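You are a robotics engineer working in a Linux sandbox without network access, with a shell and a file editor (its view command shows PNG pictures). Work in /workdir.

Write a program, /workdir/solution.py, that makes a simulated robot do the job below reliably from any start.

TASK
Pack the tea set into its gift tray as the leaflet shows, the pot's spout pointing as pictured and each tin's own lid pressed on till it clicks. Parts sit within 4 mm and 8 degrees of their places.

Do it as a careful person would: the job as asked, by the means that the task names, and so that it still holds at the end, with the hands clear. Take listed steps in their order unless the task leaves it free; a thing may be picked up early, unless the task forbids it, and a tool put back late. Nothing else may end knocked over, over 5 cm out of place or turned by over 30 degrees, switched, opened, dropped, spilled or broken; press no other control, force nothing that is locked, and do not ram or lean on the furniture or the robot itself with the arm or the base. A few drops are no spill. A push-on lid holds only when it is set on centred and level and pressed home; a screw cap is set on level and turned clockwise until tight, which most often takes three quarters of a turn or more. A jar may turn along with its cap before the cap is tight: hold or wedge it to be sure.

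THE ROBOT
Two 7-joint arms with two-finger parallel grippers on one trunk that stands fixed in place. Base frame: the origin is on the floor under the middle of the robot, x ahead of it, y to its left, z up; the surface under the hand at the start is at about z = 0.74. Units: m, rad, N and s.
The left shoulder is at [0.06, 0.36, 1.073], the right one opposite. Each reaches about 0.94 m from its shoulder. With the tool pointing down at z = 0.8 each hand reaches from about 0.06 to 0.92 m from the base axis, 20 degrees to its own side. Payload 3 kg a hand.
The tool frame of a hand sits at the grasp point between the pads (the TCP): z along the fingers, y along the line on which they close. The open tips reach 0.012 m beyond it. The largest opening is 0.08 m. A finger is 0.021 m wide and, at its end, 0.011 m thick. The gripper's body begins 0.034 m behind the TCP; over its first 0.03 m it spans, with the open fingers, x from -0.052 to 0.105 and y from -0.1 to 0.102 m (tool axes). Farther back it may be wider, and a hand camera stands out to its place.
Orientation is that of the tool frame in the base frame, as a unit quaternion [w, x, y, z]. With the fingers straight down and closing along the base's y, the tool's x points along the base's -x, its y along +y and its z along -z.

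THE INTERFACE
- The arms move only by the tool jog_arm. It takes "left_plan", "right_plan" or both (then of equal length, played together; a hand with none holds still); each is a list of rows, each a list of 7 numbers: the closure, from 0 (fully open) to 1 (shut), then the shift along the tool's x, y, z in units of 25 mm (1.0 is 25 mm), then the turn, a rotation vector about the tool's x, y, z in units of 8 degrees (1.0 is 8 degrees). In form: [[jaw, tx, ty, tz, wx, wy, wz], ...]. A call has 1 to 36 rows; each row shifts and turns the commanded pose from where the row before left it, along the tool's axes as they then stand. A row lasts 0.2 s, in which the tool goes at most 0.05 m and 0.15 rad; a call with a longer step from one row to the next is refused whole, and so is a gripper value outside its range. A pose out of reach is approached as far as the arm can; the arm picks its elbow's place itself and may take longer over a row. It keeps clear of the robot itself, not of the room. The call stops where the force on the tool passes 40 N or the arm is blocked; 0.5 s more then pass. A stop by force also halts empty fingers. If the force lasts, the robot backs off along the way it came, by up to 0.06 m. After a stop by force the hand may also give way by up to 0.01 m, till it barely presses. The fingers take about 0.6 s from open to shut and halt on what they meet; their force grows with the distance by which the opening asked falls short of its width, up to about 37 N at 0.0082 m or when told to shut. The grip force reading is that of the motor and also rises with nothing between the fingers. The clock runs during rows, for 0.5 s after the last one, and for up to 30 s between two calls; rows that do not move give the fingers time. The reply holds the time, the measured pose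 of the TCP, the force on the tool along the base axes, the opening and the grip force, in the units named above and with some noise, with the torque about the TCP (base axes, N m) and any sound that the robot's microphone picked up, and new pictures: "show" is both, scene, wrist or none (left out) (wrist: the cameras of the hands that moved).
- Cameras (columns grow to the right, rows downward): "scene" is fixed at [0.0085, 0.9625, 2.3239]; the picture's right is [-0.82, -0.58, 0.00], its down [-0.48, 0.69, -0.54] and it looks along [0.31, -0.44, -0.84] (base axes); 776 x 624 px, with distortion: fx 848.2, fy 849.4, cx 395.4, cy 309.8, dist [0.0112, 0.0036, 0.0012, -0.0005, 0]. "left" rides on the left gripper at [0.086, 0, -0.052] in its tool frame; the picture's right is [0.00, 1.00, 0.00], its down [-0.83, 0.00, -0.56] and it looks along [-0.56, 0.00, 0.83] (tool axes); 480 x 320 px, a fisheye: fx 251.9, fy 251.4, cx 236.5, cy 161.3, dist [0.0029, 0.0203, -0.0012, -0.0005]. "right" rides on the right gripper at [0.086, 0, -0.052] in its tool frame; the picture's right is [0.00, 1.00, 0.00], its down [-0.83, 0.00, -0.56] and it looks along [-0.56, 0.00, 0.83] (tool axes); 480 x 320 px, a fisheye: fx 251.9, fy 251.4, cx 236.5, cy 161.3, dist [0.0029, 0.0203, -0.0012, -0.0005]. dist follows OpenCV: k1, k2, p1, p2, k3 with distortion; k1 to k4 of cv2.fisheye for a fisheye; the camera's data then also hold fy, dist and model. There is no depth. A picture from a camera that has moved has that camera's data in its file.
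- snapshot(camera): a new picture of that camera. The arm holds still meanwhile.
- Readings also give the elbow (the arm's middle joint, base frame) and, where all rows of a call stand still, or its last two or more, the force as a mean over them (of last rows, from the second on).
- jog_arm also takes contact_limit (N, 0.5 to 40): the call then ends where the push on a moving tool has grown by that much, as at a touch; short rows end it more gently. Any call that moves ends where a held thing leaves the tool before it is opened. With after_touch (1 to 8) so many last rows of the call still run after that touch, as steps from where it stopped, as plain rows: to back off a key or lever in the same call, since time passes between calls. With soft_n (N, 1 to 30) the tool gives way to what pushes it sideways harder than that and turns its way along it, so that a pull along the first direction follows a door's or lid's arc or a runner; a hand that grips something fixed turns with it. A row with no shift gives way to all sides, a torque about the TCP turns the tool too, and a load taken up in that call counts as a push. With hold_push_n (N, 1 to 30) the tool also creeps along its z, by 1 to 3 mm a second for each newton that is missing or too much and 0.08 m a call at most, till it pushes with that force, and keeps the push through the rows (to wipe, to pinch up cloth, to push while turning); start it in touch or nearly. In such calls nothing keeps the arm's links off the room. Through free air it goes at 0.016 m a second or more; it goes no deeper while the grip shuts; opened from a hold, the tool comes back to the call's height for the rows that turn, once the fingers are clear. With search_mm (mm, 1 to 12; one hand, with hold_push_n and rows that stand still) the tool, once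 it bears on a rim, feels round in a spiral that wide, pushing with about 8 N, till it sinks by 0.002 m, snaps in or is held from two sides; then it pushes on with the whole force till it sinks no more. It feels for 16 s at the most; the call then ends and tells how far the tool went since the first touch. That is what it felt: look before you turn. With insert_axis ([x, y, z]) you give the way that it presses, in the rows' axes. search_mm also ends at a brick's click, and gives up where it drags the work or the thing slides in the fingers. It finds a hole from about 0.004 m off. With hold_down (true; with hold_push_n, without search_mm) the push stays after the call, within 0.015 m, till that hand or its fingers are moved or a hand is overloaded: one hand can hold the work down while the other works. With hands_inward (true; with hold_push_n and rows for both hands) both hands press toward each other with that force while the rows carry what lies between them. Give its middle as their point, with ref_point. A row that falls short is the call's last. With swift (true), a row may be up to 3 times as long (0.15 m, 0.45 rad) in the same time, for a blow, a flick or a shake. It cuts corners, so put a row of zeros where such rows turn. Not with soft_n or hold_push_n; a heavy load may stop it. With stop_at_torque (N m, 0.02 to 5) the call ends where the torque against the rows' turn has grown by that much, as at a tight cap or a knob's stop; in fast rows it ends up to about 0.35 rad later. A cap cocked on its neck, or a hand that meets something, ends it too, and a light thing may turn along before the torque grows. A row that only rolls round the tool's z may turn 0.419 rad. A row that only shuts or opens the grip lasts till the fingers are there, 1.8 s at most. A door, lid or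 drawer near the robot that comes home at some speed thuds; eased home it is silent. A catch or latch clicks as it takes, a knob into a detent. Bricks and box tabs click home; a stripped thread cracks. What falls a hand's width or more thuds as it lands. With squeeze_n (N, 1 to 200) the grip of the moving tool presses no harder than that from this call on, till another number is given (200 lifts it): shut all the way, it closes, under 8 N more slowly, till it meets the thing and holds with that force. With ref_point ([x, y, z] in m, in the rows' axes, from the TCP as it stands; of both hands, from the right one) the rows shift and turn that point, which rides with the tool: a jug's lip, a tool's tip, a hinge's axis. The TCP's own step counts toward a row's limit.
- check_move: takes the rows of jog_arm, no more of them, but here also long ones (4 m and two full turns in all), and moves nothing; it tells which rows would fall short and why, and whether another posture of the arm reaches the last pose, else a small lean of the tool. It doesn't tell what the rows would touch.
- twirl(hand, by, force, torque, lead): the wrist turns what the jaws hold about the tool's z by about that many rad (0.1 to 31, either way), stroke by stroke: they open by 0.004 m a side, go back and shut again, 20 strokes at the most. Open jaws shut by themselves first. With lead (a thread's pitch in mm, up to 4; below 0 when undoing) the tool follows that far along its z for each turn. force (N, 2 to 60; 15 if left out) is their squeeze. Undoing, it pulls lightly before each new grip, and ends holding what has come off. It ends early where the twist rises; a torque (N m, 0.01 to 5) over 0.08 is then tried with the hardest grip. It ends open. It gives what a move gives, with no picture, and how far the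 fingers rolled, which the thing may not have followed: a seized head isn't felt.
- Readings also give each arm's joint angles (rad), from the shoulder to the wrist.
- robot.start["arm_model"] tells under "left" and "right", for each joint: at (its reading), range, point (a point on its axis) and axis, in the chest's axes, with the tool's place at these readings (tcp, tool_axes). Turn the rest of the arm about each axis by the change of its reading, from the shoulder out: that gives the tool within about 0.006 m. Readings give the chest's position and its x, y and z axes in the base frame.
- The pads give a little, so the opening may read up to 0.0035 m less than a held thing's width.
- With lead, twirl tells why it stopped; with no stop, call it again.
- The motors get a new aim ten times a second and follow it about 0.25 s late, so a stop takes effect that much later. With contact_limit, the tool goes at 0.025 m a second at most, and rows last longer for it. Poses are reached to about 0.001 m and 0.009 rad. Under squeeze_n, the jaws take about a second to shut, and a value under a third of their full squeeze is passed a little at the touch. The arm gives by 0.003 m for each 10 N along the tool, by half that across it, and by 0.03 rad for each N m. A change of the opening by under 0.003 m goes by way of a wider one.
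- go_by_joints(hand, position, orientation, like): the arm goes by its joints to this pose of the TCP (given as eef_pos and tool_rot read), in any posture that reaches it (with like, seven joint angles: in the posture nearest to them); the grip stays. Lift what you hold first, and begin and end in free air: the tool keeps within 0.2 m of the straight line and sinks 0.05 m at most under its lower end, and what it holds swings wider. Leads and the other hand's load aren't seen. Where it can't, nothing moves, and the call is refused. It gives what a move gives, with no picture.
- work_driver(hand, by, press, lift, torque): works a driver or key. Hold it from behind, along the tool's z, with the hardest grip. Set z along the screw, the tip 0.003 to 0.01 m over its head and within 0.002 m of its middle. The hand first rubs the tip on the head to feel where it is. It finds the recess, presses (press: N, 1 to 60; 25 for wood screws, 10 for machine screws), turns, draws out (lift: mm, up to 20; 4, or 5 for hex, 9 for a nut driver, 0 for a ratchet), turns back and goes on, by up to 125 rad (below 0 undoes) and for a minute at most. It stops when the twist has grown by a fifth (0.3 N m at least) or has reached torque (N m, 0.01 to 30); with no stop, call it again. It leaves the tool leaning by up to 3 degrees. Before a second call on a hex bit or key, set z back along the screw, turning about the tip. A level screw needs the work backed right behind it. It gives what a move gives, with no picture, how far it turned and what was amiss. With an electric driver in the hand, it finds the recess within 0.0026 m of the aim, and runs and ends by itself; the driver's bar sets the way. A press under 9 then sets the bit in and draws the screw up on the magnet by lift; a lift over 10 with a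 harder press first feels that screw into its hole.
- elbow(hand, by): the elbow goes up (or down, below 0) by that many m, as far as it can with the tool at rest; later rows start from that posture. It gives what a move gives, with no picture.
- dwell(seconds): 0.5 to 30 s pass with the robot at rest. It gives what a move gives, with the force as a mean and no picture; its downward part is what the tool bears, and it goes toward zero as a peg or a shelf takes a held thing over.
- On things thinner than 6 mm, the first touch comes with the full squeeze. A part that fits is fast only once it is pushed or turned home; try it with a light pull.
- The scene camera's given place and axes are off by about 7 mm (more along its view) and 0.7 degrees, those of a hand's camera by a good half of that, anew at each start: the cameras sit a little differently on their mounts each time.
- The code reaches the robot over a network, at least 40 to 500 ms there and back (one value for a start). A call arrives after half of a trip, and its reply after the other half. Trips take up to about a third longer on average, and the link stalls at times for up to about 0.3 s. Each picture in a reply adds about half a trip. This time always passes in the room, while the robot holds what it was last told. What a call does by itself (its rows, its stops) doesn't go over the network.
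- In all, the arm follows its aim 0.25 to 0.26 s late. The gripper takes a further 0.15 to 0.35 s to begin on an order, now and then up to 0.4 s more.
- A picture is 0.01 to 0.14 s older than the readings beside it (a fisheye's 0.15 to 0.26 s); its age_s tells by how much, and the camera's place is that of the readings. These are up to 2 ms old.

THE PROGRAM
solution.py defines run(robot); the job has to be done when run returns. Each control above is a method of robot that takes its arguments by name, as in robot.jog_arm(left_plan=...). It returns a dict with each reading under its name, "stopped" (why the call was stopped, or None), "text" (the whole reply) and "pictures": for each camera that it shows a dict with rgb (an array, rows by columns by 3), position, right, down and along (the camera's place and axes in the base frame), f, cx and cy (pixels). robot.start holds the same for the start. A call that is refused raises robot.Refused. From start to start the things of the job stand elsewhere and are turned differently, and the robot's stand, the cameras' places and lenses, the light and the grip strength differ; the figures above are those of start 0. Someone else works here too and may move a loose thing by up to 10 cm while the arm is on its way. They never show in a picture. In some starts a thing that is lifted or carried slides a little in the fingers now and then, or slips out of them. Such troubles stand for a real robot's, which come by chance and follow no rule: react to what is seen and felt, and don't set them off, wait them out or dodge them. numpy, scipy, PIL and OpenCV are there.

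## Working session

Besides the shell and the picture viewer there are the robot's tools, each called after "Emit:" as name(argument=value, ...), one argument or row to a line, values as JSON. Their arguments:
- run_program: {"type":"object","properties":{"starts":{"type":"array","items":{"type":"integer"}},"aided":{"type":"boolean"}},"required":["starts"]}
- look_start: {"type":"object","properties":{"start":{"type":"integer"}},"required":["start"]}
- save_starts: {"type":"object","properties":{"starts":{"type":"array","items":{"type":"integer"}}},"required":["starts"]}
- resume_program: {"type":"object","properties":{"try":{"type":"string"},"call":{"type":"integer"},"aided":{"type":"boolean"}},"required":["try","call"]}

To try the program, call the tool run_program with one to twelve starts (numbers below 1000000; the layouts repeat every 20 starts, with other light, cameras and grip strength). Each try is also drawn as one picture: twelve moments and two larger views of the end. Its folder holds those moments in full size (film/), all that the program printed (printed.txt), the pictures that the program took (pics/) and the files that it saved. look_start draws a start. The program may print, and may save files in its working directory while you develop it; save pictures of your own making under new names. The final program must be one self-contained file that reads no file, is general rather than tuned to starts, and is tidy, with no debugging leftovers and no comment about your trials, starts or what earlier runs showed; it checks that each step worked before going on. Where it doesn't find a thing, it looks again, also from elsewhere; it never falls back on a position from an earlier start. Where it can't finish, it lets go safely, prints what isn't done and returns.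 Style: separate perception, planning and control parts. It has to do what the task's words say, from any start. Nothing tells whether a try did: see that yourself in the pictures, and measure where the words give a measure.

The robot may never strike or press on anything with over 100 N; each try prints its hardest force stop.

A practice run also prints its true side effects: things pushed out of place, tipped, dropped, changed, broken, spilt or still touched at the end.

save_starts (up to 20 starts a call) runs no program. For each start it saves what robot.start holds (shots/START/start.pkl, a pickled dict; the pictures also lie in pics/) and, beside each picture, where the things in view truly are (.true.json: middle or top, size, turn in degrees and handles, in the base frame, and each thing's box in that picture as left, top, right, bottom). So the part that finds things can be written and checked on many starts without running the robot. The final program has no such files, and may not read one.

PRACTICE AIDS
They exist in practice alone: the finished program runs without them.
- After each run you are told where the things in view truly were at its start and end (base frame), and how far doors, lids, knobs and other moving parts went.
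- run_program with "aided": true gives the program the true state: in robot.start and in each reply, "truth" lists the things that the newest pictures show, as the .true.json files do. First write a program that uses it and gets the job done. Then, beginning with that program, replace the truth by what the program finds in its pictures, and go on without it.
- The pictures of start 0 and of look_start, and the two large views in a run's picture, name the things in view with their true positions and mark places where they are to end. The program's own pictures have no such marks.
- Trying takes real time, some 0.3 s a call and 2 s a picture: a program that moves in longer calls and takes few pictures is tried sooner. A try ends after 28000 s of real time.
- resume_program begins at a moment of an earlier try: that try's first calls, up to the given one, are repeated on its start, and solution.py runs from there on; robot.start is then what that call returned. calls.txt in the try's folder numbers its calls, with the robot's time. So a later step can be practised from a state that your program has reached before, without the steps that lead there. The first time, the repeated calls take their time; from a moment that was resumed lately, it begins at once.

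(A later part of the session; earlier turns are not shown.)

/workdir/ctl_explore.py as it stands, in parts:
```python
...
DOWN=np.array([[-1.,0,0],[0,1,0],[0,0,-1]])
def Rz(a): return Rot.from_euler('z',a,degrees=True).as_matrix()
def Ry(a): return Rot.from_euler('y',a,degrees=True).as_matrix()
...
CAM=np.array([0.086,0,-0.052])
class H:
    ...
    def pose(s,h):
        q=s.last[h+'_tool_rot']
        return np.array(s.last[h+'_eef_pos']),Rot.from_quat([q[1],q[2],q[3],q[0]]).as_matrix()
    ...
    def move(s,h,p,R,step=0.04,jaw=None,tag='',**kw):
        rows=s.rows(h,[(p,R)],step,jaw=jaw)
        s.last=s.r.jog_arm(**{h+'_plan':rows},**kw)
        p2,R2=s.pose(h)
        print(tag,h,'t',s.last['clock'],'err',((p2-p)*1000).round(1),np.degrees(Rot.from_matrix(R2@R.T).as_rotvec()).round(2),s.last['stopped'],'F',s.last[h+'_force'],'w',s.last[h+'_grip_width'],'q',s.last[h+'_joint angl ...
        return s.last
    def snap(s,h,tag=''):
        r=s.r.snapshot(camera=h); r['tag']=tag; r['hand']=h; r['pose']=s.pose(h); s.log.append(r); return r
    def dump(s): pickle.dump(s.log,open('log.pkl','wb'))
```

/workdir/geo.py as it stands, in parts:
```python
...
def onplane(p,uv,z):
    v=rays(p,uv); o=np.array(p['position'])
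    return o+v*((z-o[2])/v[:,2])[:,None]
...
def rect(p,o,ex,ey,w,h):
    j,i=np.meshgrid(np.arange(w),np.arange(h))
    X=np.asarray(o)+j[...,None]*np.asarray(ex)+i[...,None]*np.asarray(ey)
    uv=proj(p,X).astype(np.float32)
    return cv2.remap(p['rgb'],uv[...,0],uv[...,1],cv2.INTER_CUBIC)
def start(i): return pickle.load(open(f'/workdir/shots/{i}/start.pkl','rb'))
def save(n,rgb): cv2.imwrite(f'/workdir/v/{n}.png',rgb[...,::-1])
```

```bash
cd /workdir; ls -R runs/002_start0 | head -70; cat runs/002_start0/calls.txt | cut -c1-200 | head -20; cut -c1-250 runs/002_start0/printed.txt | head -20
```

```text
runs/002_start0:
calls.txt
film
film.png
log.pkl
pics
printed.txt
solution.py

runs/002_start0/film:
00_0s.png
01_6s.png
02_6s.png
03_12s.png
04_18s.png
05_18s.png
06_24s.png
07_24s.png
08_31s.png
09_36s.png
10_36s.png
11_36s.png

runs/002_start0/pics:
000_left.json
000_left.png
000_right.json
000_right.png
000_scene.json
000_scene.png
004_left.json
004_left.png
006_left.json
006_left.png
008_left.json
008_left.png
010_left.json
010_left.png
013_left.json
013_left.png
015_left.json
015_left.png
017_left.json
017_left.png
020_left.json
020_left.png
022_left.json
022_left.png
024_left.json
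024_left.png
027_left.json
027_left.png
029_left.json
029_left.png
033_right.json
033_right.png
035_right.json
035_right.png
038_right.json
038_right.png
1 3.0 s jog_arm
2 6.0 s jog_arm
3 6.2 s snapshot
4 7.8 s jog_arm
5 7.9 s snapshot
6 8.8 s jog_arm
7 8.9 s snapshot
8 10.3 s jog_arm
9 10.4 s snapshot
10 11.7 s jog_arm
11 11.8 s snapshot
12 14.1 s jog_arm
13 14.2 s snapshot
14 16.1 s jog_arm
15 16.2 s snapshot
16 18.1 s jog_arm
17 18.3 s snapshot
18 20.7 s jog_arm
19 20.8 s snapshot
20 22.3 s jog_arm
[{'name': 'green tasting cup', 'centre': [0.704, 0.416, 0.769], 'size': [0.047, 0.045, 0.033], 'yaw': -173.0, 'tilt': 0, 'foot_top_z': [0.752, 0.785]}, {'name': 'white tasting cup', 'centre': [0.407, 0.551, 0.769], 'size': [0.047, 0.045, 0.033], 'yaw
 right t 3.0 err [0.6 0.5 1.3] [0. 0. 0.] None F [0.9, -0.7, 0.1] w 0.0799 q [-0.01, -0.435, -0.204, 2.562, -0.101, 1.009, -0.143]
 left t 6.0 err [-0.4  1.8 -2.2] [-0.14  0.04  0.09] None F [0.0, 0.5, -1.0] w 0.0799 q [0.106, 0.993, 0.031, 0.848, -0.089, 0.902, 0.162]
 left t 7.8 err [-2.  54.   0.1] [-0.05  0.04  0.22] None F [0.3, 0.3, 0.8] w 0.0799 q [0.223, 1.197, 0.003, 0.469, -0.101, 1.082, 0.255]
 left t 8.8 err [ -2.7 184.8   0.2] [-0.14 -0.07  0.09] None F [-0.2, -0.7, 0.3] w 0.0799 q [0.229, 1.197, 0.003, 0.473, -0.103, 1.08, 0.262]
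 left t 10.3 err [ 23.  114.2  41.1] [-0.05 -0.07  0.22] None F [0.7, -0.5, -0.2] w 0.0799 q [0.339, 1.218, -0.073, 0.497, -0.066, 1.042, 0.353]
 left t 11.7 err [-1.1 -2.5 -1.4] [-0.27 -0.07 -0.41] None F [-0.5, 0.3, 0.8] w 0.0799 q [0.379, 0.974, -0.133, 1.059, -0.016, 0.726, 0.33]
 left t 14.1 err [1.  1.7 1. ] [0.34 0.16 0.07] None F [-0.2, 0.6, 0.6] w 0.0799 q [0.199, 0.846, -0.101, 1.279, 0.023, 0.625, 0.131]
 left t 16.1 err [ 1.2  3.4 -1.5] [-0.14 -0.18  0.09] None F [-0.5, -0.3, 0.0] w 0.0799 q [0.255, 0.829, -0.11, 1.487, 0.012, 0.431, 0.19]
 left t 18.1 err [-1.2 -3.1  2.8] [ 0.04 -0.07  0.36] None F [0.0, 0.7, -0.2] w 0.0799 q [0.534, 1.058, -0.178, 1.051, -0.042, 0.679, 0.506]
taken dict_keys(['stopped', 'text', 'taken', 'truth', 'pictures', 'tag', 'hand', 'pose'])
 left t 20.7 err [-0.3  8.   2.4] [ 0.23  0.08 -0.43] None F [0.0, 0.8, 0.0] w 0.0799 q [0.487, 0.553, 0.058, 1.466, 0.258, 1.644, 0.487]
 left t 22.3 err [-1.3 -6.3 -0.1] [-0.19  0.19  0.18] None F [-0.1, -1.2, -0.1] w 0.0799 q [0.358, 0.367, -0.014, 1.758, 0.199, 1.587, 0.29]
 left t 24.0 err [-0.7  0.8 -2.7] [-0.11 -0.28  0.03] None F [0.3, -0.1, -0.5] w 0.0799 q [0.208, 0.269, -0.119, 1.906, 0.08, 1.557, 0.059]
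 left t 25.9 err [3.7 2.4 3.3] [ 0.15 -0.03 -0.29] None F [-1.2, 0.1, 0.2] w 0.0799 q [0.054, 0.326, -0.316, 1.826, -0.058, 1.578, -0.262]
 left t 28.5 err [ 0.8 -4.1 -0.2] [-0.11  0.23  0.11] None F [-0.8, -0.5, -0.2] w 0.0799 q [-0.068, -0.504, -0.41, 2.592, -0.227, 1.035, -0.312]
 right t 30.5 err [1.5 1.2 0.7] [-0.11  0.08  0.03] None F [-0.7, 0.6, -0.9] w 0.0799 q [0.134, 0.421, -0.047, 1.665, 0.065, 1.649, 0.07]
 right t 33.1 err [-2.8 -4.   1.5] [-0.11 -0.03  0.03] None F [-0.4, -1.0, 0.3] w 0.0799 q [0.316, 0.557, 0.075, 1.459, 0.176, 1.681, 0.363]
 right t 36.1 err [  2.3 -16.7  -1. ] [ 0.22 -0.03 -0.07] None F [0.4, -0.4, -0.2] w 0.0799 q [0.527, 1.131, 0.185, 0.496, 0.199, 1.998, 0.686]
clock: 36.1
```

View /workdir/runs/002_start0/film.png

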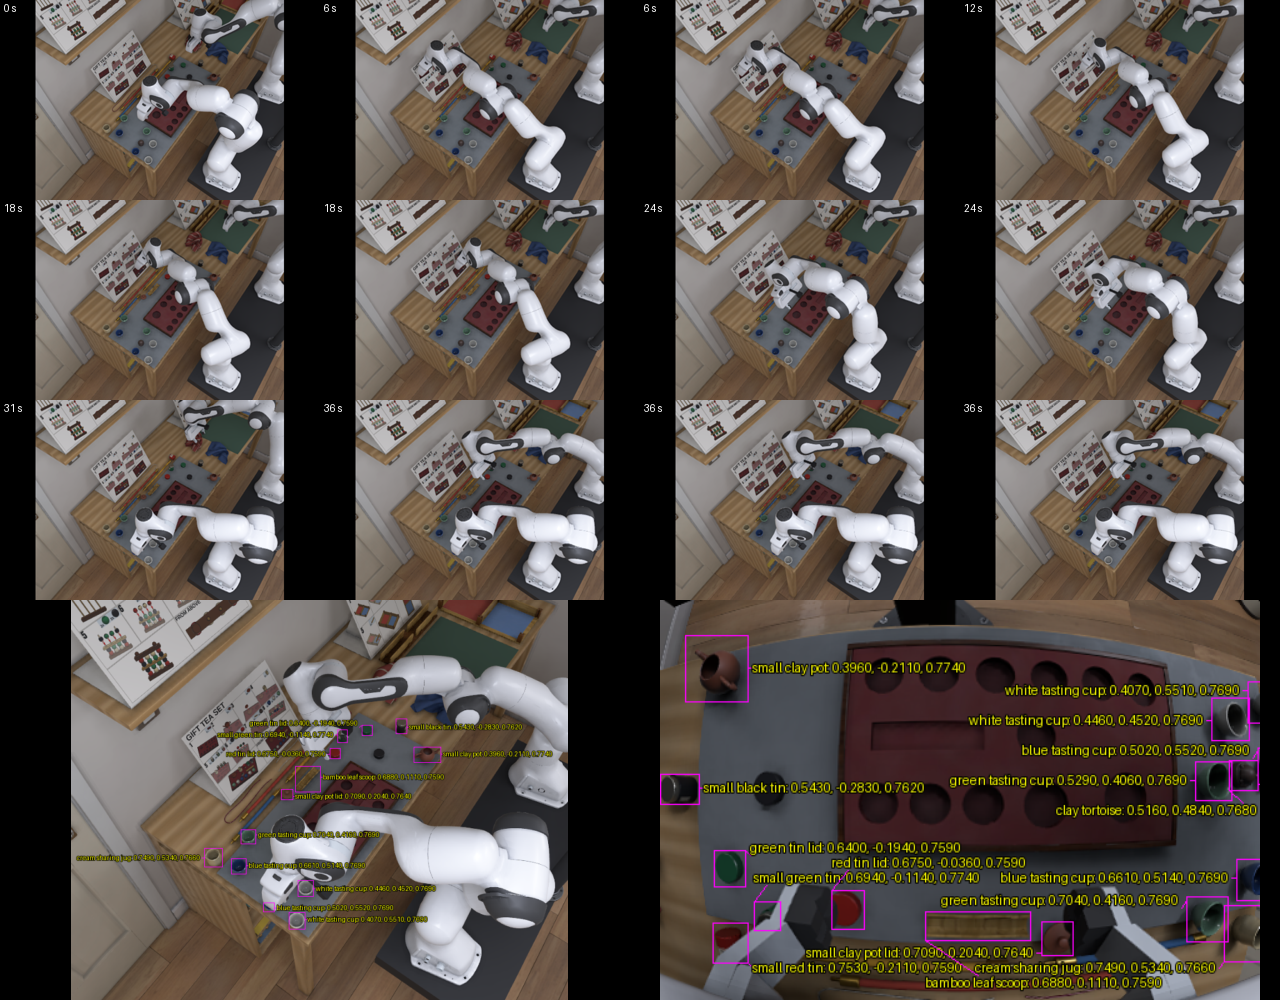

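```bash
cd /workdir; python3 -c "
from geo import *
L=pickle.load(open('runs/002_start0/log.pkl','rb'))
ims=[cv2.resize(l['pictures']['left']['rgb'][::-1,::-1],None,fx=1.6,fy=1.6,interpolation=cv2.INTER_CUBIC) for l in L if l['tag']=='leaf']
ims=[ims[i] for i in (0,1,5,4,6,7)]
im=np.vstack([np.hstack(ims[i:i+2]) for i in (0,2,4)])
save('leaf',np.clip(im*1.3,0,255).astype(np.uint8))
"
```

```text
(no output)
```

View /workdir/v/leaf.png

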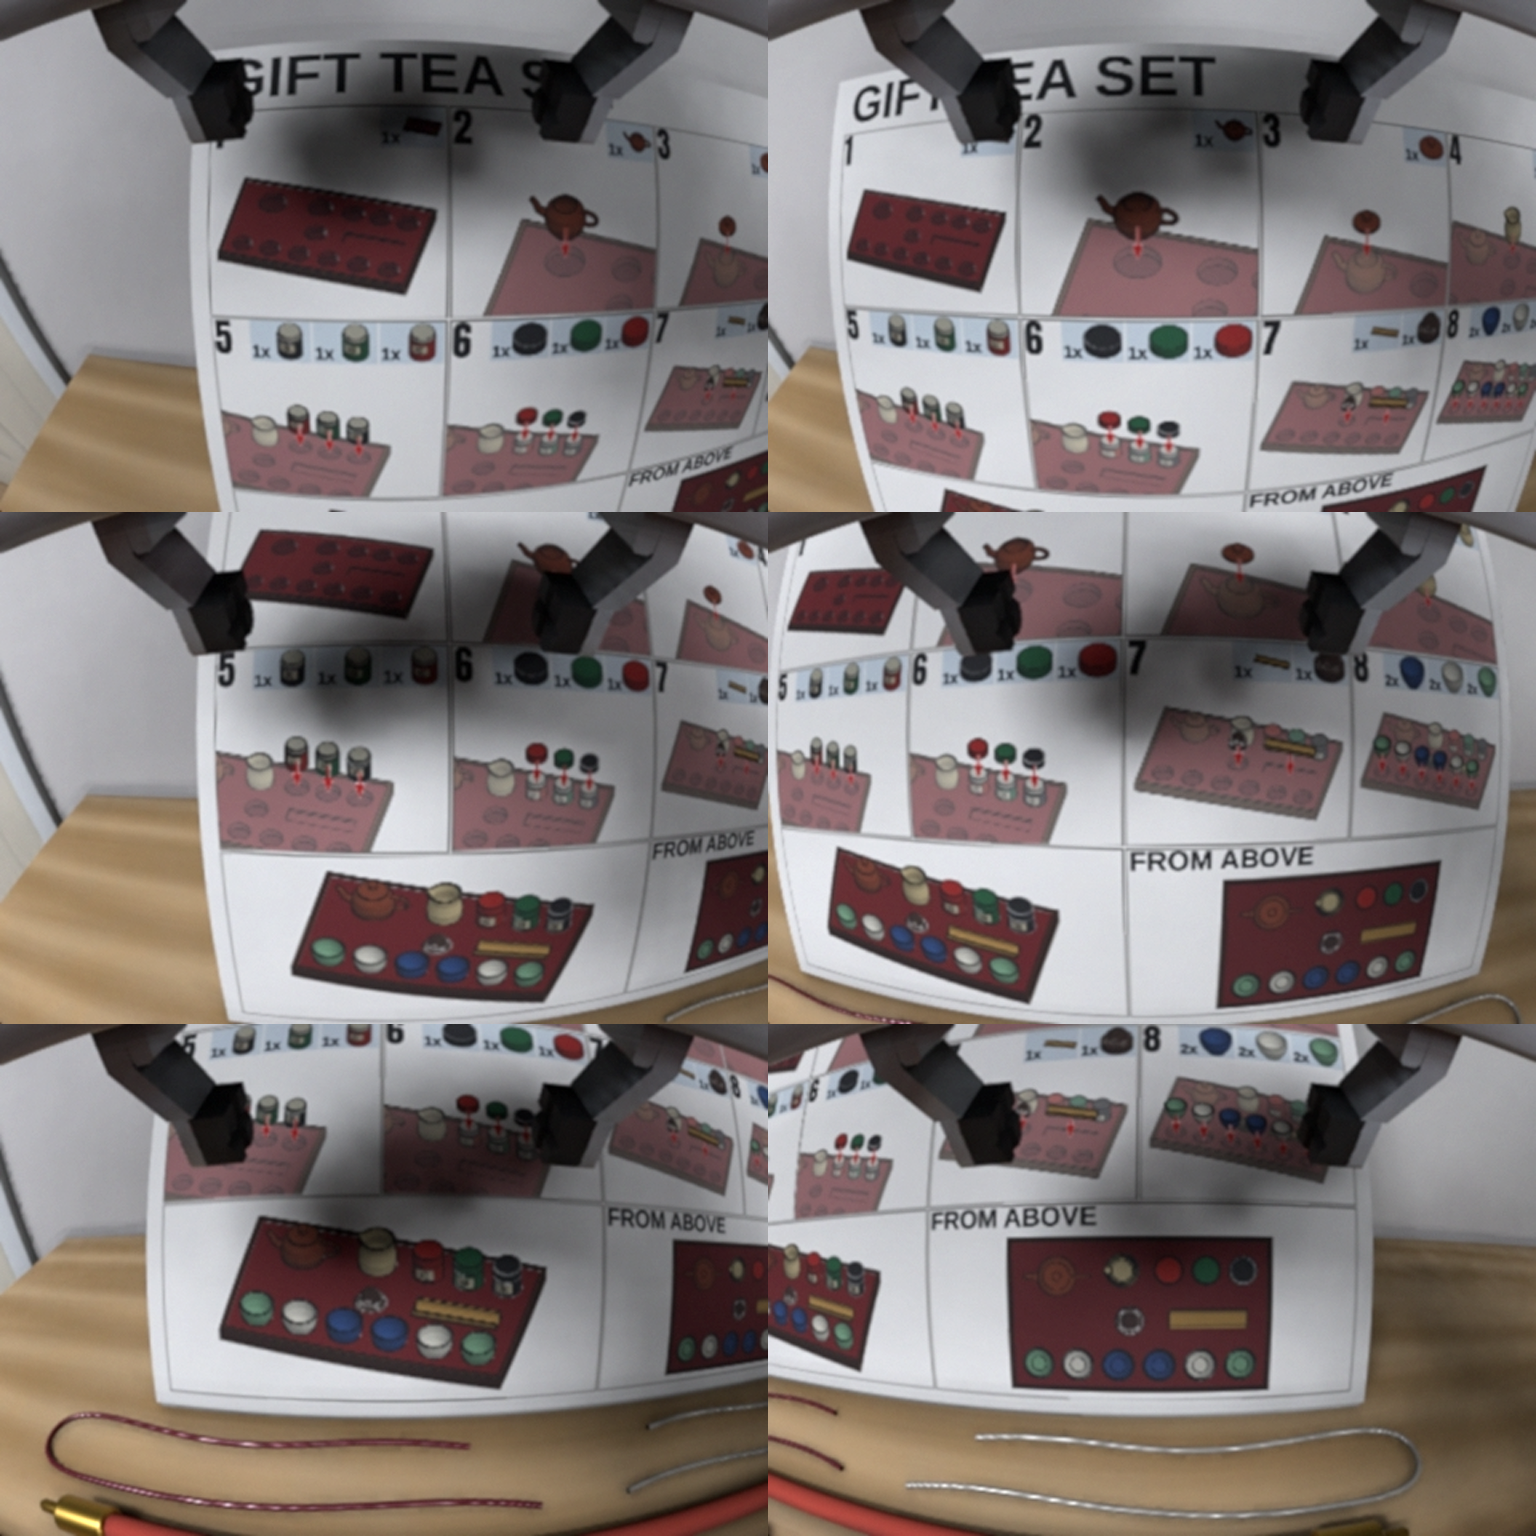

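```bash
cd /workdir; python3 -c "
from geo import *
L=pickle.load(open('runs/002_start0/log.pkl','rb'))
P=[l['pictures']['left'] for l in L if l['tag']=='leaf']
a=P[7]['rgb'][::-1,::-1][125:235,140:325]; b=P[6]['rgb'][::-1,::-1][115:235,130:350]
a=cv2.resize(a,None,fx=6,fy=6,interpolation=cv2.INTER_LANCZOS4); b=cv2.resize(b,None,fx=a.shape[1]/220,fy=a.shape[1]/220,interpolation=cv2.INTER_LANCZOS4)
im=np.vstack([a,b[:,:a.shape[1]]])
save('leaf2',(255*np.clip(im/190.,0,1)**0.7).astype(np.uint8))
"
```

```text
(no output)
```

View /workdir/v/leaf2.png

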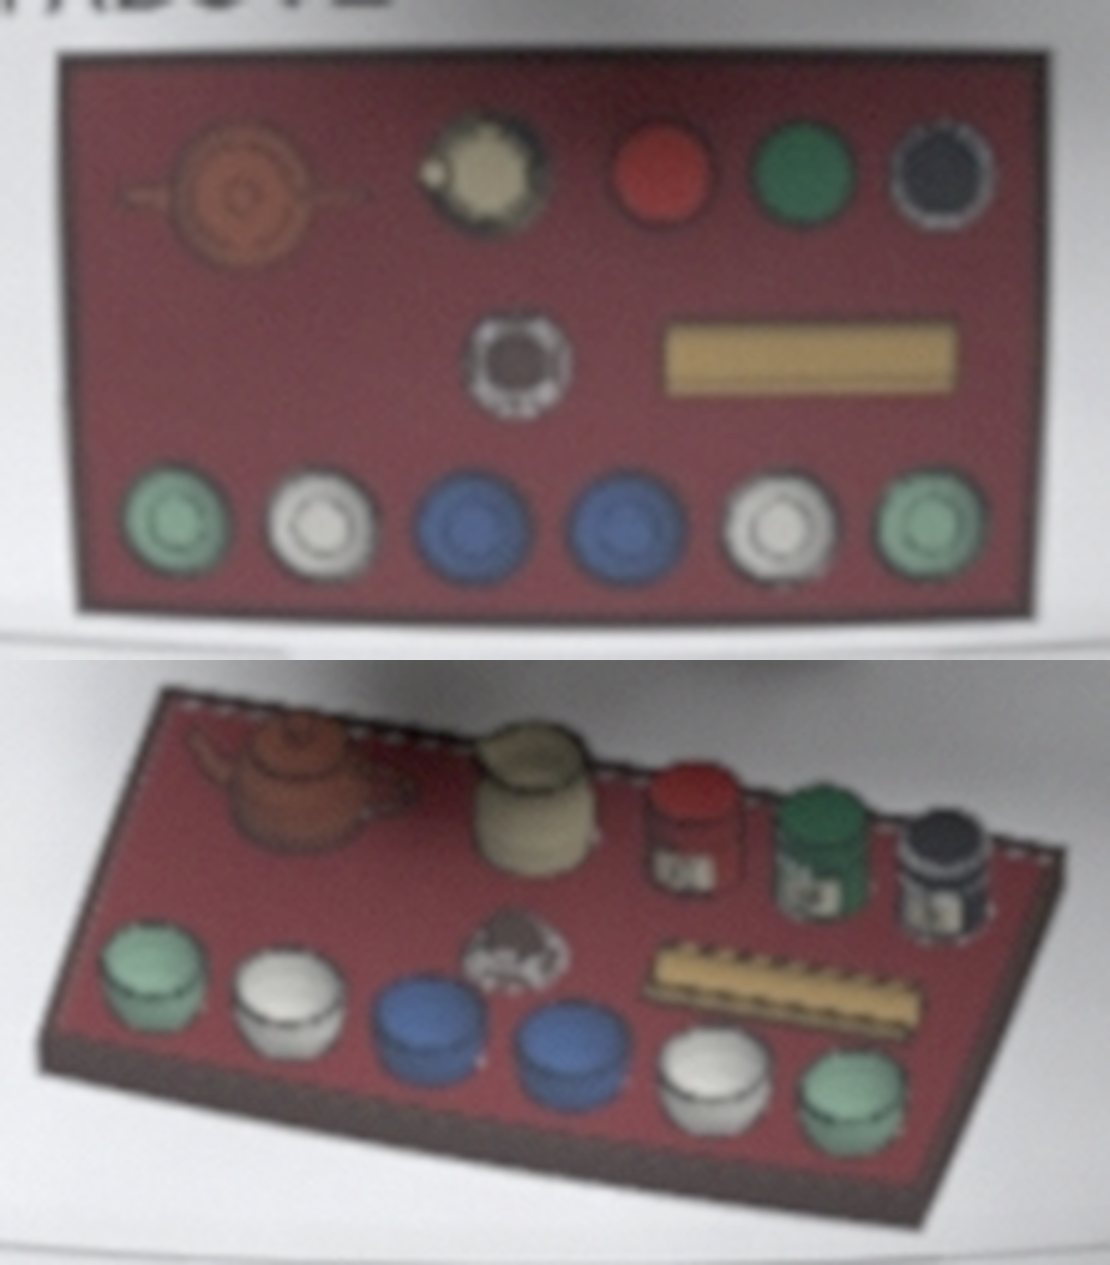

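```bash
cd /workdir; python3 -c "
from geo import *
L=pickle.load(open('runs/002_start0/log.pkl','rb'))
ims=[]
for l in L:
    p=l['pictures'][l['hand']]; t,R=l['pose']
    Rc=np.array([p['right'],p['down'],p['along']]).T
    print(l['hand'],(R.T@(p['position']-t)*1000).round(1),np.degrees(Rot.from_matrix(R.T@Rc).as_rotvec()).round(2),p['age_s'],l['taken'])
T=[l['pictures'][l['hand']] for l in L if l['tag']=='top']
a=rect(T[1],[0.8,0.45,0.772],[0,-0.0005,0],[-0.0005,0,0],1300,960)
save('top',(255*np.clip(a/190.,0,1)**0.7).astype(np.uint8))
"
```

```text
left [ 86.4  -0.5 -51.9] [-26.92 -26.83  87.05] 0.2 
left [ 87.   -0.2 -51.4] [-26.78 -26.87  87.09] 0.184 
left [ 86.9  -0.4 -51.6] [-26.84 -26.76  87.04] 0.199 
left [ 87.4  -1.  -50.9] [-26.73 -26.85  87.11] 0.181 
left [ 87.   -0.5 -51.9] [-26.93 -26.69  87.08] 0.189 
left [ 87.   -0.3 -51.8] [-26.77 -26.66  87.1 ] 0.196 
left [ 86.7  -0.2 -52.3] [-26.78 -26.71  87.08] 0.203 
left [ 87.5  -0.4 -51.5] [-26.66 -26.95  87.17] 0.184 
left [ 86.8  -0.5 -51.9] [-26.75 -26.78  87.02] 0.187 
left [ 86.4   0.1 -51.3] [-26.93 -26.63  87.04] 0.202 
left [ 86.5   0.1 -51.4] [-26.93 -26.59  86.94] 0.183 
left [ 86.6  -1.2 -51.5] [-26.81 -26.68  87.06] 0.187 
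right [ 86.5   0.1 -52. ] [-26.9  -26.76  87.04] 0.23 
right [ 85.7   0.4 -51.7] [-26.91 -26.7   87.1 ] 0.226 
right [ 85.9   0.8 -51.7] [-26.84 -26.7   87.03] 0.236 
```

View /workdir/v/top.png

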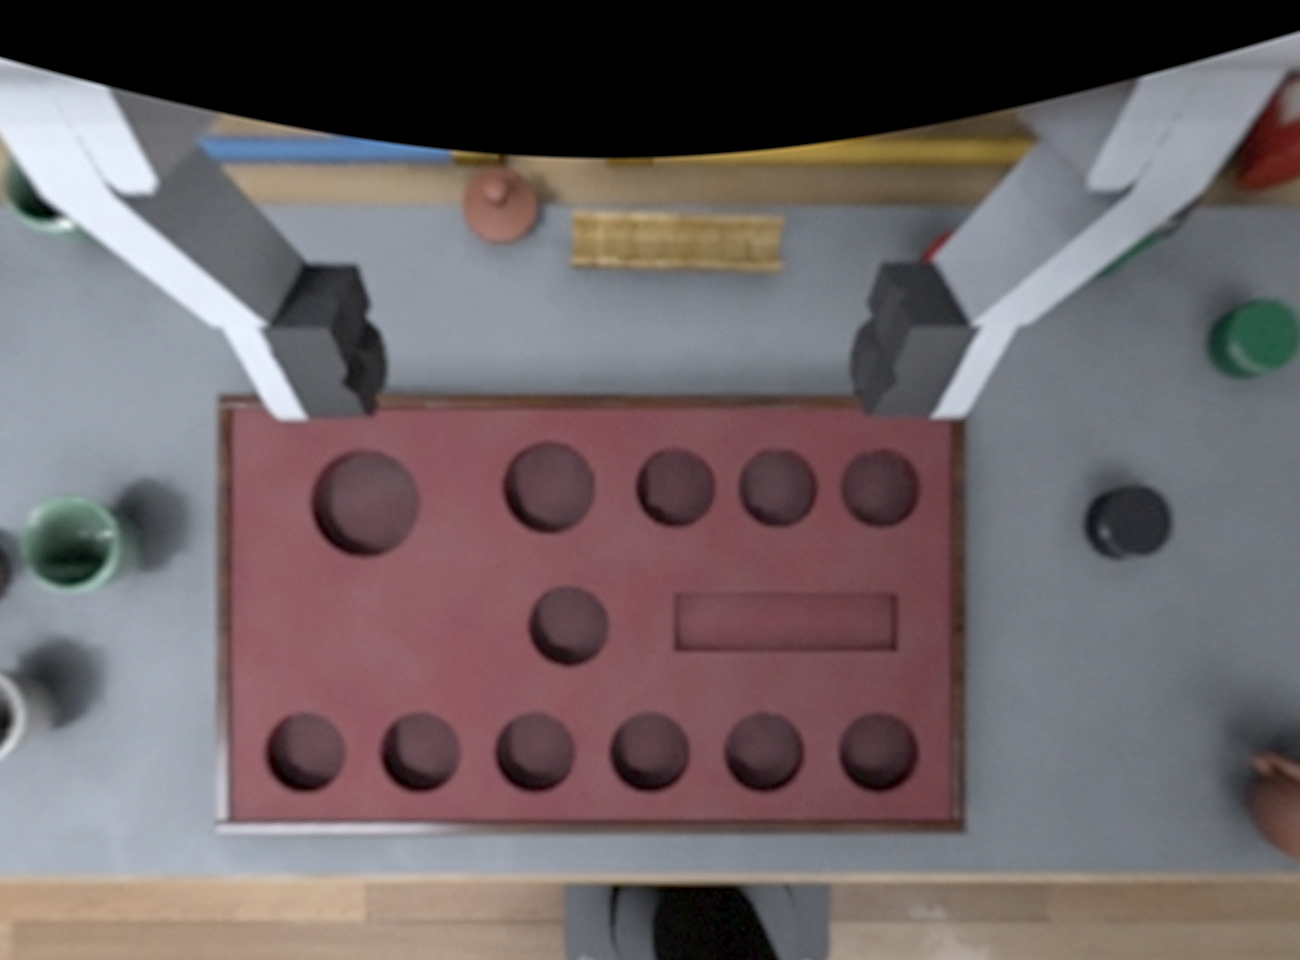

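```bash
cd /workdir; python3 -c "
from geo import *
s=start(13); p=s['pictures']['scene']
print(onplane(p,[[1254-776,420],[1086-776,371],[1235-776,266],[1370-776,292]],0.772))
"
cat ctl_explore.py > solution.py; cat >> solution.py <<'EOF'
AL=np.array([-0.56,0,0.83]); AL/=np.linalg.norm(AL)
def look(h,hand,c,d,yaw,tilt,tag):
    R=Rz(yaw)@Ry(tilt)@DOWN
    p=np.array(c)-R@AL*d-R@CAM
    p0,R0=h.pose(hand)
    rows=h.rows(hand,[([p0[0],p0[1],max(p0[2],0.88)],R0),([p[0],p[1],max(p[2],0.88)],R),(p,R)])
    rows+= [[0.]*7]*3
    while rows:
        h.last=h.r.jog_arm(**{hand+'_plan':rows[:36]}); rows=rows[36:]
    p2,R2=h.pose(hand)
    print(tag,yaw,tilt,((p2-p)*1000).round(1),h.last['stopped'],h.last[hand+'_joint angles'])
    h.snap(hand,tag)
def run(robot):
    h=H(robot)
    T={t['name']:t['centre'] for t in robot.start['truth']}
    h.move('right',[0.45,-0.45,1.05],DOWN)
    for k in range(3):
        h.last=robot.dwell(seconds=0.5); print(h.last['right_eef_pos'],h.last['right_tool_rot'])
    for k in range(3):
        h.last=robot.jog_arm(right_plan=[[0.]*7]); print(h.last['right_eef_pos'],h.last['right_tool_rot'])
    for k in range(4):
        h.move('right',[0.45,-0.35,1.05],DOWN)
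    tray=[0.445,0.24,0.772]
    for yaw,tilt,d in ((0,34,.25),(-60,15,.25),(-110,10,.22),(0,0,.2),(50,10,.25),(90,20,.22)):
        look(h,'left',tray,d,yaw,tilt,'cal')
    for n in ('clay tortoise','cream sharing jug','green tasting cup','bamboo leaf scoop','small clay pot lid'):
        for yaw,tilt,d in ((60,-25,.17),(0,-25,.17),(0,30,.16),(-70,-25,.17),(-120,0,.15)):
            look(h,'left',T[n],d,yaw,tilt,n)
    h.move('left',[0.45,0.55,1.05],DOWN)
    tray=[0.445,0.16,0.772]
    for yaw,tilt,d in ((0,20,.25),(60,15,.25),(110,10,.22),(0,0,.2),(-50,0,.22),(90,-10,.22)):
        look(h,'right',tray,d,yaw,tilt,'cal')
    for n in ('small clay pot','small red tin','small green tin','red tin lid'):
        for yaw,tilt,d in ((-60,-25,.17),(0,-25,.17),(0,30,.16),(70,-25,.17),(120,0,.15)):
            look(h,'right',T[n],d,yaw,tilt,n)
    print(h.last['text'])
    h.dump()
EOF
```

```text
[[ 0.33853941  0.37579842  0.772     ]
 [ 0.55318795  0.38834564  0.772     ]
 [ 0.55208959  0.0055763   0.772     ]
 [ 0.33878716 -0.00978619  0.772     ]]
```

Emit:
run_program(
  starts=[13],
  aided=true,
)

```text
start 13: the program ran to its end; ended at 271 s after 126 calls; force stops 0; side effects: none; picture: runs/003_start13/film.png
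truly, at the start (base frame, m): green tasting cup middle [0.447, 0.441, 0.769], turned 22.0 degrees; white tasting cup middle [0.358, 0.601, 0.769], turned -4.0 degrees; blue tasting cup middle [0.708, 0.568, 0.757], turned -113.0 degrees; blue tasting cup middle [0.525, 0.572, 0.769], turned -21.0 degrees; white tasting cup middle [0.431, 0.587, 0.769], turned -62.0 degrees; green tasting cup middle [0.599, 0.493, 0.769], turned 76.0 degrees; small clay pot middle [0.446, -0.034, 0.774], turned -178.0 degrees; small clay pot lid middle [0.686, 0.23, 0.754], turned 92.0 degrees; cream sharing jug middle [0.614, 0.605, 0.778], turned -75.0 degrees; small red tin middle [0.599, 0.09, 0.774], turned 177.0 degrees; small green tin middle [0.698, -0.191, 0.759], turned -165.0 degrees; small black tin middle [0.64, -0.196, 0.774], turned -165.0 degrees; bamboo leaf scoop middle [0.595, 0.233, 0.759], turned 92.0 degrees; clay tortoise middle [0.61, 0.385, 0.768], turned -76.0 degrees; red tin lid middle [0.509, -0.166, 0.759], turned -134.0 degrees; green tin lid middle [0.416, -0.213, 0.755], turned -143.0 degrees
truly, at the end (base frame, m): green tasting cup middle [0.447, 0.441, 0.769], turned 22.0 degrees; white tasting cup middle [0.358, 0.601, 0.769], turned -4.0 degrees; blue tasting cup middle [0.708, 0.568, 0.757], turned -113.0 degrees; blue tasting cup middle [0.525, 0.572, 0.769], turned -21.0 degrees; white tasting cup middle [0.431, 0.587, 0.769], turned -62.0 degrees; green tasting cup middle [0.599, 0.493, 0.769], turned 76.0 degrees; small clay pot middle [0.446, -0.034, 0.774], turned -178.0 degrees; small clay pot lid middle [0.686, 0.23, 0.754], turned 92.0 degrees; cream sharing jug middle [0.614, 0.605, 0.778], turned -75.0 degrees; small red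 tin middle [0.599, 0.09, 0.774], turned 177.0 degrees; small green tin middle [0.698, -0.191, 0.759], turned -165.0 degrees; small black tin middle [0.64, -0.196, 0.774], turned -165.0 degrees; bamboo leaf scoop middle [0.595, 0.233, 0.759], turned 92.0 degrees; clay tortoise middle [0.61, 0.385, 0.768], turned -76.0 degrees; red tin lid middle [0.509, -0.166, 0.759], turned -134.0 degrees; green tin lid middle [0.416, -0.213, 0.755], turned -143.0 degrees
.3] None [1.014, 0.593, -0.49, 1.885, 0.55, 1.269, 0.215]
small clay pot 70 -25 [0.3 1.9 1.1] None [0.902, 0.188, -0.148, 2.536, 1.461, 0.215, -1.873]
small clay pot 120 0 [-0.   0.9 -1.4] None [1.056, 0.297, -0.328, 2.375, 0.202, 0.489, -1.531]
small red tin -60 -25 [-1.3  0.1  1.6] None [1.489, 1.133, -0.946, 1.351, 0.468, 1.131, 1.67]
small red tin 0 -25 [-2.5  1.5  1.7] None [1.529, 0.771, -0.754, 1.967, 0.408, 0.332, 0.632]
small red tin 0 30 [-4.4 -3.6 32. ] None [0.648, 1.288, -0.229, 0.471, 0.466, 1.792, 0.55]
small red tin 70 -25 [-0.3  1.8 -0.7] None [0.564, 0.565, 0.124, 1.991, 0.639, 0.265, -1.159]
small red tin 120 0 [-0.5  0.4  1.8] None [0.707, 0.74, -0.009, 1.566, 0.012, 0.836, -1.401]
small green tin -60 -25 [ 0.6 -2.9 -0.8] None [1.234, 0.93, -0.909, 1.852, 0.408, 0.665, 1.281]
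small green tin 0 -25 [ 0.6  2.2 -0.6] None [0.688, 0.548, -0.342, 2.218, 0.305, -0.002, 0.131]
small green tin 0 30 [-1.2  0.5  0.4] None [0.267, 1.375, -0.225, 0.417, 0.311, 1.873, 0.173]
small green tin 70 -25 [-0.9 -0.7  0.8] None [-0.358, 0.621, 0.529, 2.033, 0.258, 0.389, -1.391]
small green tin 120 0 [ 4.  -0.3  1.9] None [-0.077, 0.698, 0.372, 1.752, -0.349, 0.75, -1.621]
red tin lid -60 -25 [-4.7  0.6  0. ] None [1.325, 0.374, -0.71, 2.417, -0.382, 0.525, 2.026]
red tin lid 0 -25 [ 3.  -0.8  1.6] None [1.489, 0.487, -1.155, 2.628, -1.131, -0.269, 1.642]
red tin lid 0 30 [-0.3  2.1 -2.4] None [0.642, 0.597, -0.34, 1.885, 0.365, 1.232, 0.089]
red tin lid 70 -25 [ 0.3 -0.8  0.1] None [0.443, 0.209, -0.077, 2.539, 1.318, 0.347, -2.098]
red tin lid 120 0 [-1.7 -2.4  2.4] None [0.614, 0.276, -0.19, 2.44, 0.119, 0.435, -1.775]
clock: 270.3
left_eef_pos: [0.4494, 0.5518, 1.053]
left_tool_rot: [-0.001, 0.0, 1.0, 0.002]
left_force: [0.1, 1.0, -0.2]
left_mean force: [0.13, 0.08, -0.17]
left_torque: [0.02, 0.0, 0.06]
left_grip_width: 0.08
left_grasp_force: 0.0
left_joint angles: [-1.002, -0.37, 0.52, 2.459, 0.208, 1.016, -0.623]
left_elbow: [0.0652, 0.2979, 1.3913]
right_eef_pos: [0.5062, -0.1666, 0.8337]
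right_tool_rot: [0.001, 0.867, -0.498, 0.0]
right_force: [0.6, 0.0, 0.4]
right_mean force: [0.26, 0.04, -0.24]
right_torque: [0.02, -0.03, 0.03]
right_grip_width: 0.0801
right_grasp_force: 0.0
right_joint angles: [0.614, 0.276, -0.19, 2.44, 0.119, 0.435, -1.775]
right_elbow: [0.2035, -0.2779, 1.3554]
right joints allow a turn about the tool's z of: [4.538, -2.618]
chest position: [0.0002, 0.0001, 1.073]
chest axes: [[1.0, 0.0, 0.0], [0.0, 1.0, 0.0], [0.0, 0.0, 1.0]]
```

```bash
cd /workdir; cut -c1-170 runs/003_start13/printed.txt | head -24; python3 -c "
from geo import *
L=pickle.load(open('runs/003_start13/log.pkl','rb'))
def crop(l):
    im=l['pictures'][l['hand']]['rgb'][::-1,::-1]
    return cv2.resize(im[90:230,170:310],None,fx=2.2,fy=2.2,interpolation=cv2.INTER_CUBIC)
for k,names in enumerate([('clay tortoise','cream sharing jug','green tasting cup','bamboo leaf scoop','small clay pot lid'),('small clay pot','small red tin','small green tin','red tin lid')]):
    save(f'cu{k}',np.vstack([np.hstack([crop(l) for l in L if l['tag']==n]) for n in names]))
"
```

```text
 right t 3.6 err [-1.4  1.6  0.8] [0. 0. 0.] None F [-0.1, 0.0, 0.9] w 0.0801 q [0.147, -0.461, -0.353, 2.567, -0.182, 1.018, -0.077]
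[0.4486, -0.4483, 1.0508] [0.0, 0.0, 1.0, 0.0]
[0.4486, -0.4483, 1.0508] [0.0, 0.0, 1.0, 0.0]
[0.4486, -0.4483, 1.0508] [0.0, 0.0, 1.0, 0.0]
[0.4486, -0.4483, 1.0508] [0.0, 0.0, 1.0, 0.0]
[0.4486, -0.4483, 1.0508] [0.0, 0.0, 1.0, 0.0]
[0.4486, -0.4483, 1.0508] [0.0, 0.0, 1.0, 0.0]
 right t 12.2 err [ 1.1 -3.6  0.7] [0. 0. 0.] None F [0.7, 0.2, -0.2] w 0.0801 q [0.23, -0.468, -0.204, 2.59, -0.108, 1.012, 0.103]
 right t 13.1 err [-0.9  0.5 -0.9] [0.   0.   0.11] None F [-0.1, -0.3, 0.2] w 0.0801 q [0.234, -0.471, -0.197, 2.597, -0.106, 1.009, 0.112]
 right t 14.0 err [0.8 0.3 0.4] [0. 0. 0.] None F [0.3, 0.2, -0.1] w 0.0801 q [0.234, -0.468, -0.199, 2.592, -0.105, 1.012, 0.112]
 right t 15.0 err [0.8 0.3 0.4] [0. 0. 0.] None F [-1.1, -0.3, -0.3] w 0.0801 q [0.234, -0.468, -0.199, 2.592, -0.105, 1.011, 0.112]
cal 0 34 [ 1.   0.1 -1.6] None [0.047, 0.237, 0.18, 2.119, 0.093, 1.372, 0.19]
cal -60 15 [-0.9  0.7  2.1] None [0.101, -0.143, 0.241, 2.58, -0.171, 0.909, -0.592]
cal -110 10 [-0.3 -0.5 -0.6] None [0.14, -0.119, 0.166, 2.707, -0.291, 0.565, -1.367]
cal 0 0 [0.2 0.5 1. ] None [0.073, -0.134, 0.265, 2.794, 0.079, 0.476, 0.267]
cal 50 10 [ 1.4 -1.2 -1. ] None [0.04, -0.192, 0.288, 2.663, 0.316, 0.756, 0.949]
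cal 90 20 [-1.8 -0.5  0.4] None [0.012, -0.143, 0.216, 2.731, 0.719, 0.583, 1.185]
clay tortoise 60 -25 [ 4.3 -0.8  1. ] None [0.017, 0.323, 0.038, 2.321, -0.974, 0.489, 1.974]
clay tortoise 0 -25 [-2.3  1.4  0.7] None [-0.276, 0.349, 0.003, 2.349, -1.752, -0.117, 1.503]
clay tortoise 0 30 [-1.   0.6 -0.2] None [-0.515, 0.834, 0.602, 1.553, -0.41, 1.435, 0.218]
clay tortoise -70 -25 [-1.9  1.4 -0.1] None [-1.353, 0.773, 1.066, 2.286, -0.49, 0.504, -1.21]
clay tortoise -120 0 [1.1 0.5 0.7] None [-1.052, 0.707, 1.004, 2.155, -0.888, 0.778, -1.555]
cream sharing jug 60 -25 [ 1.3 -3.5 -3.1] None [-0.546, 0.379, 0.154, 2.251, -1.119, 0.344, 1.67]
cream sharing jug 0 -25 [-3.4  2.5  3.3] None [-1.346, 0.522, 0.724, 2.354, -0.799, 0.066, 0.044]
```

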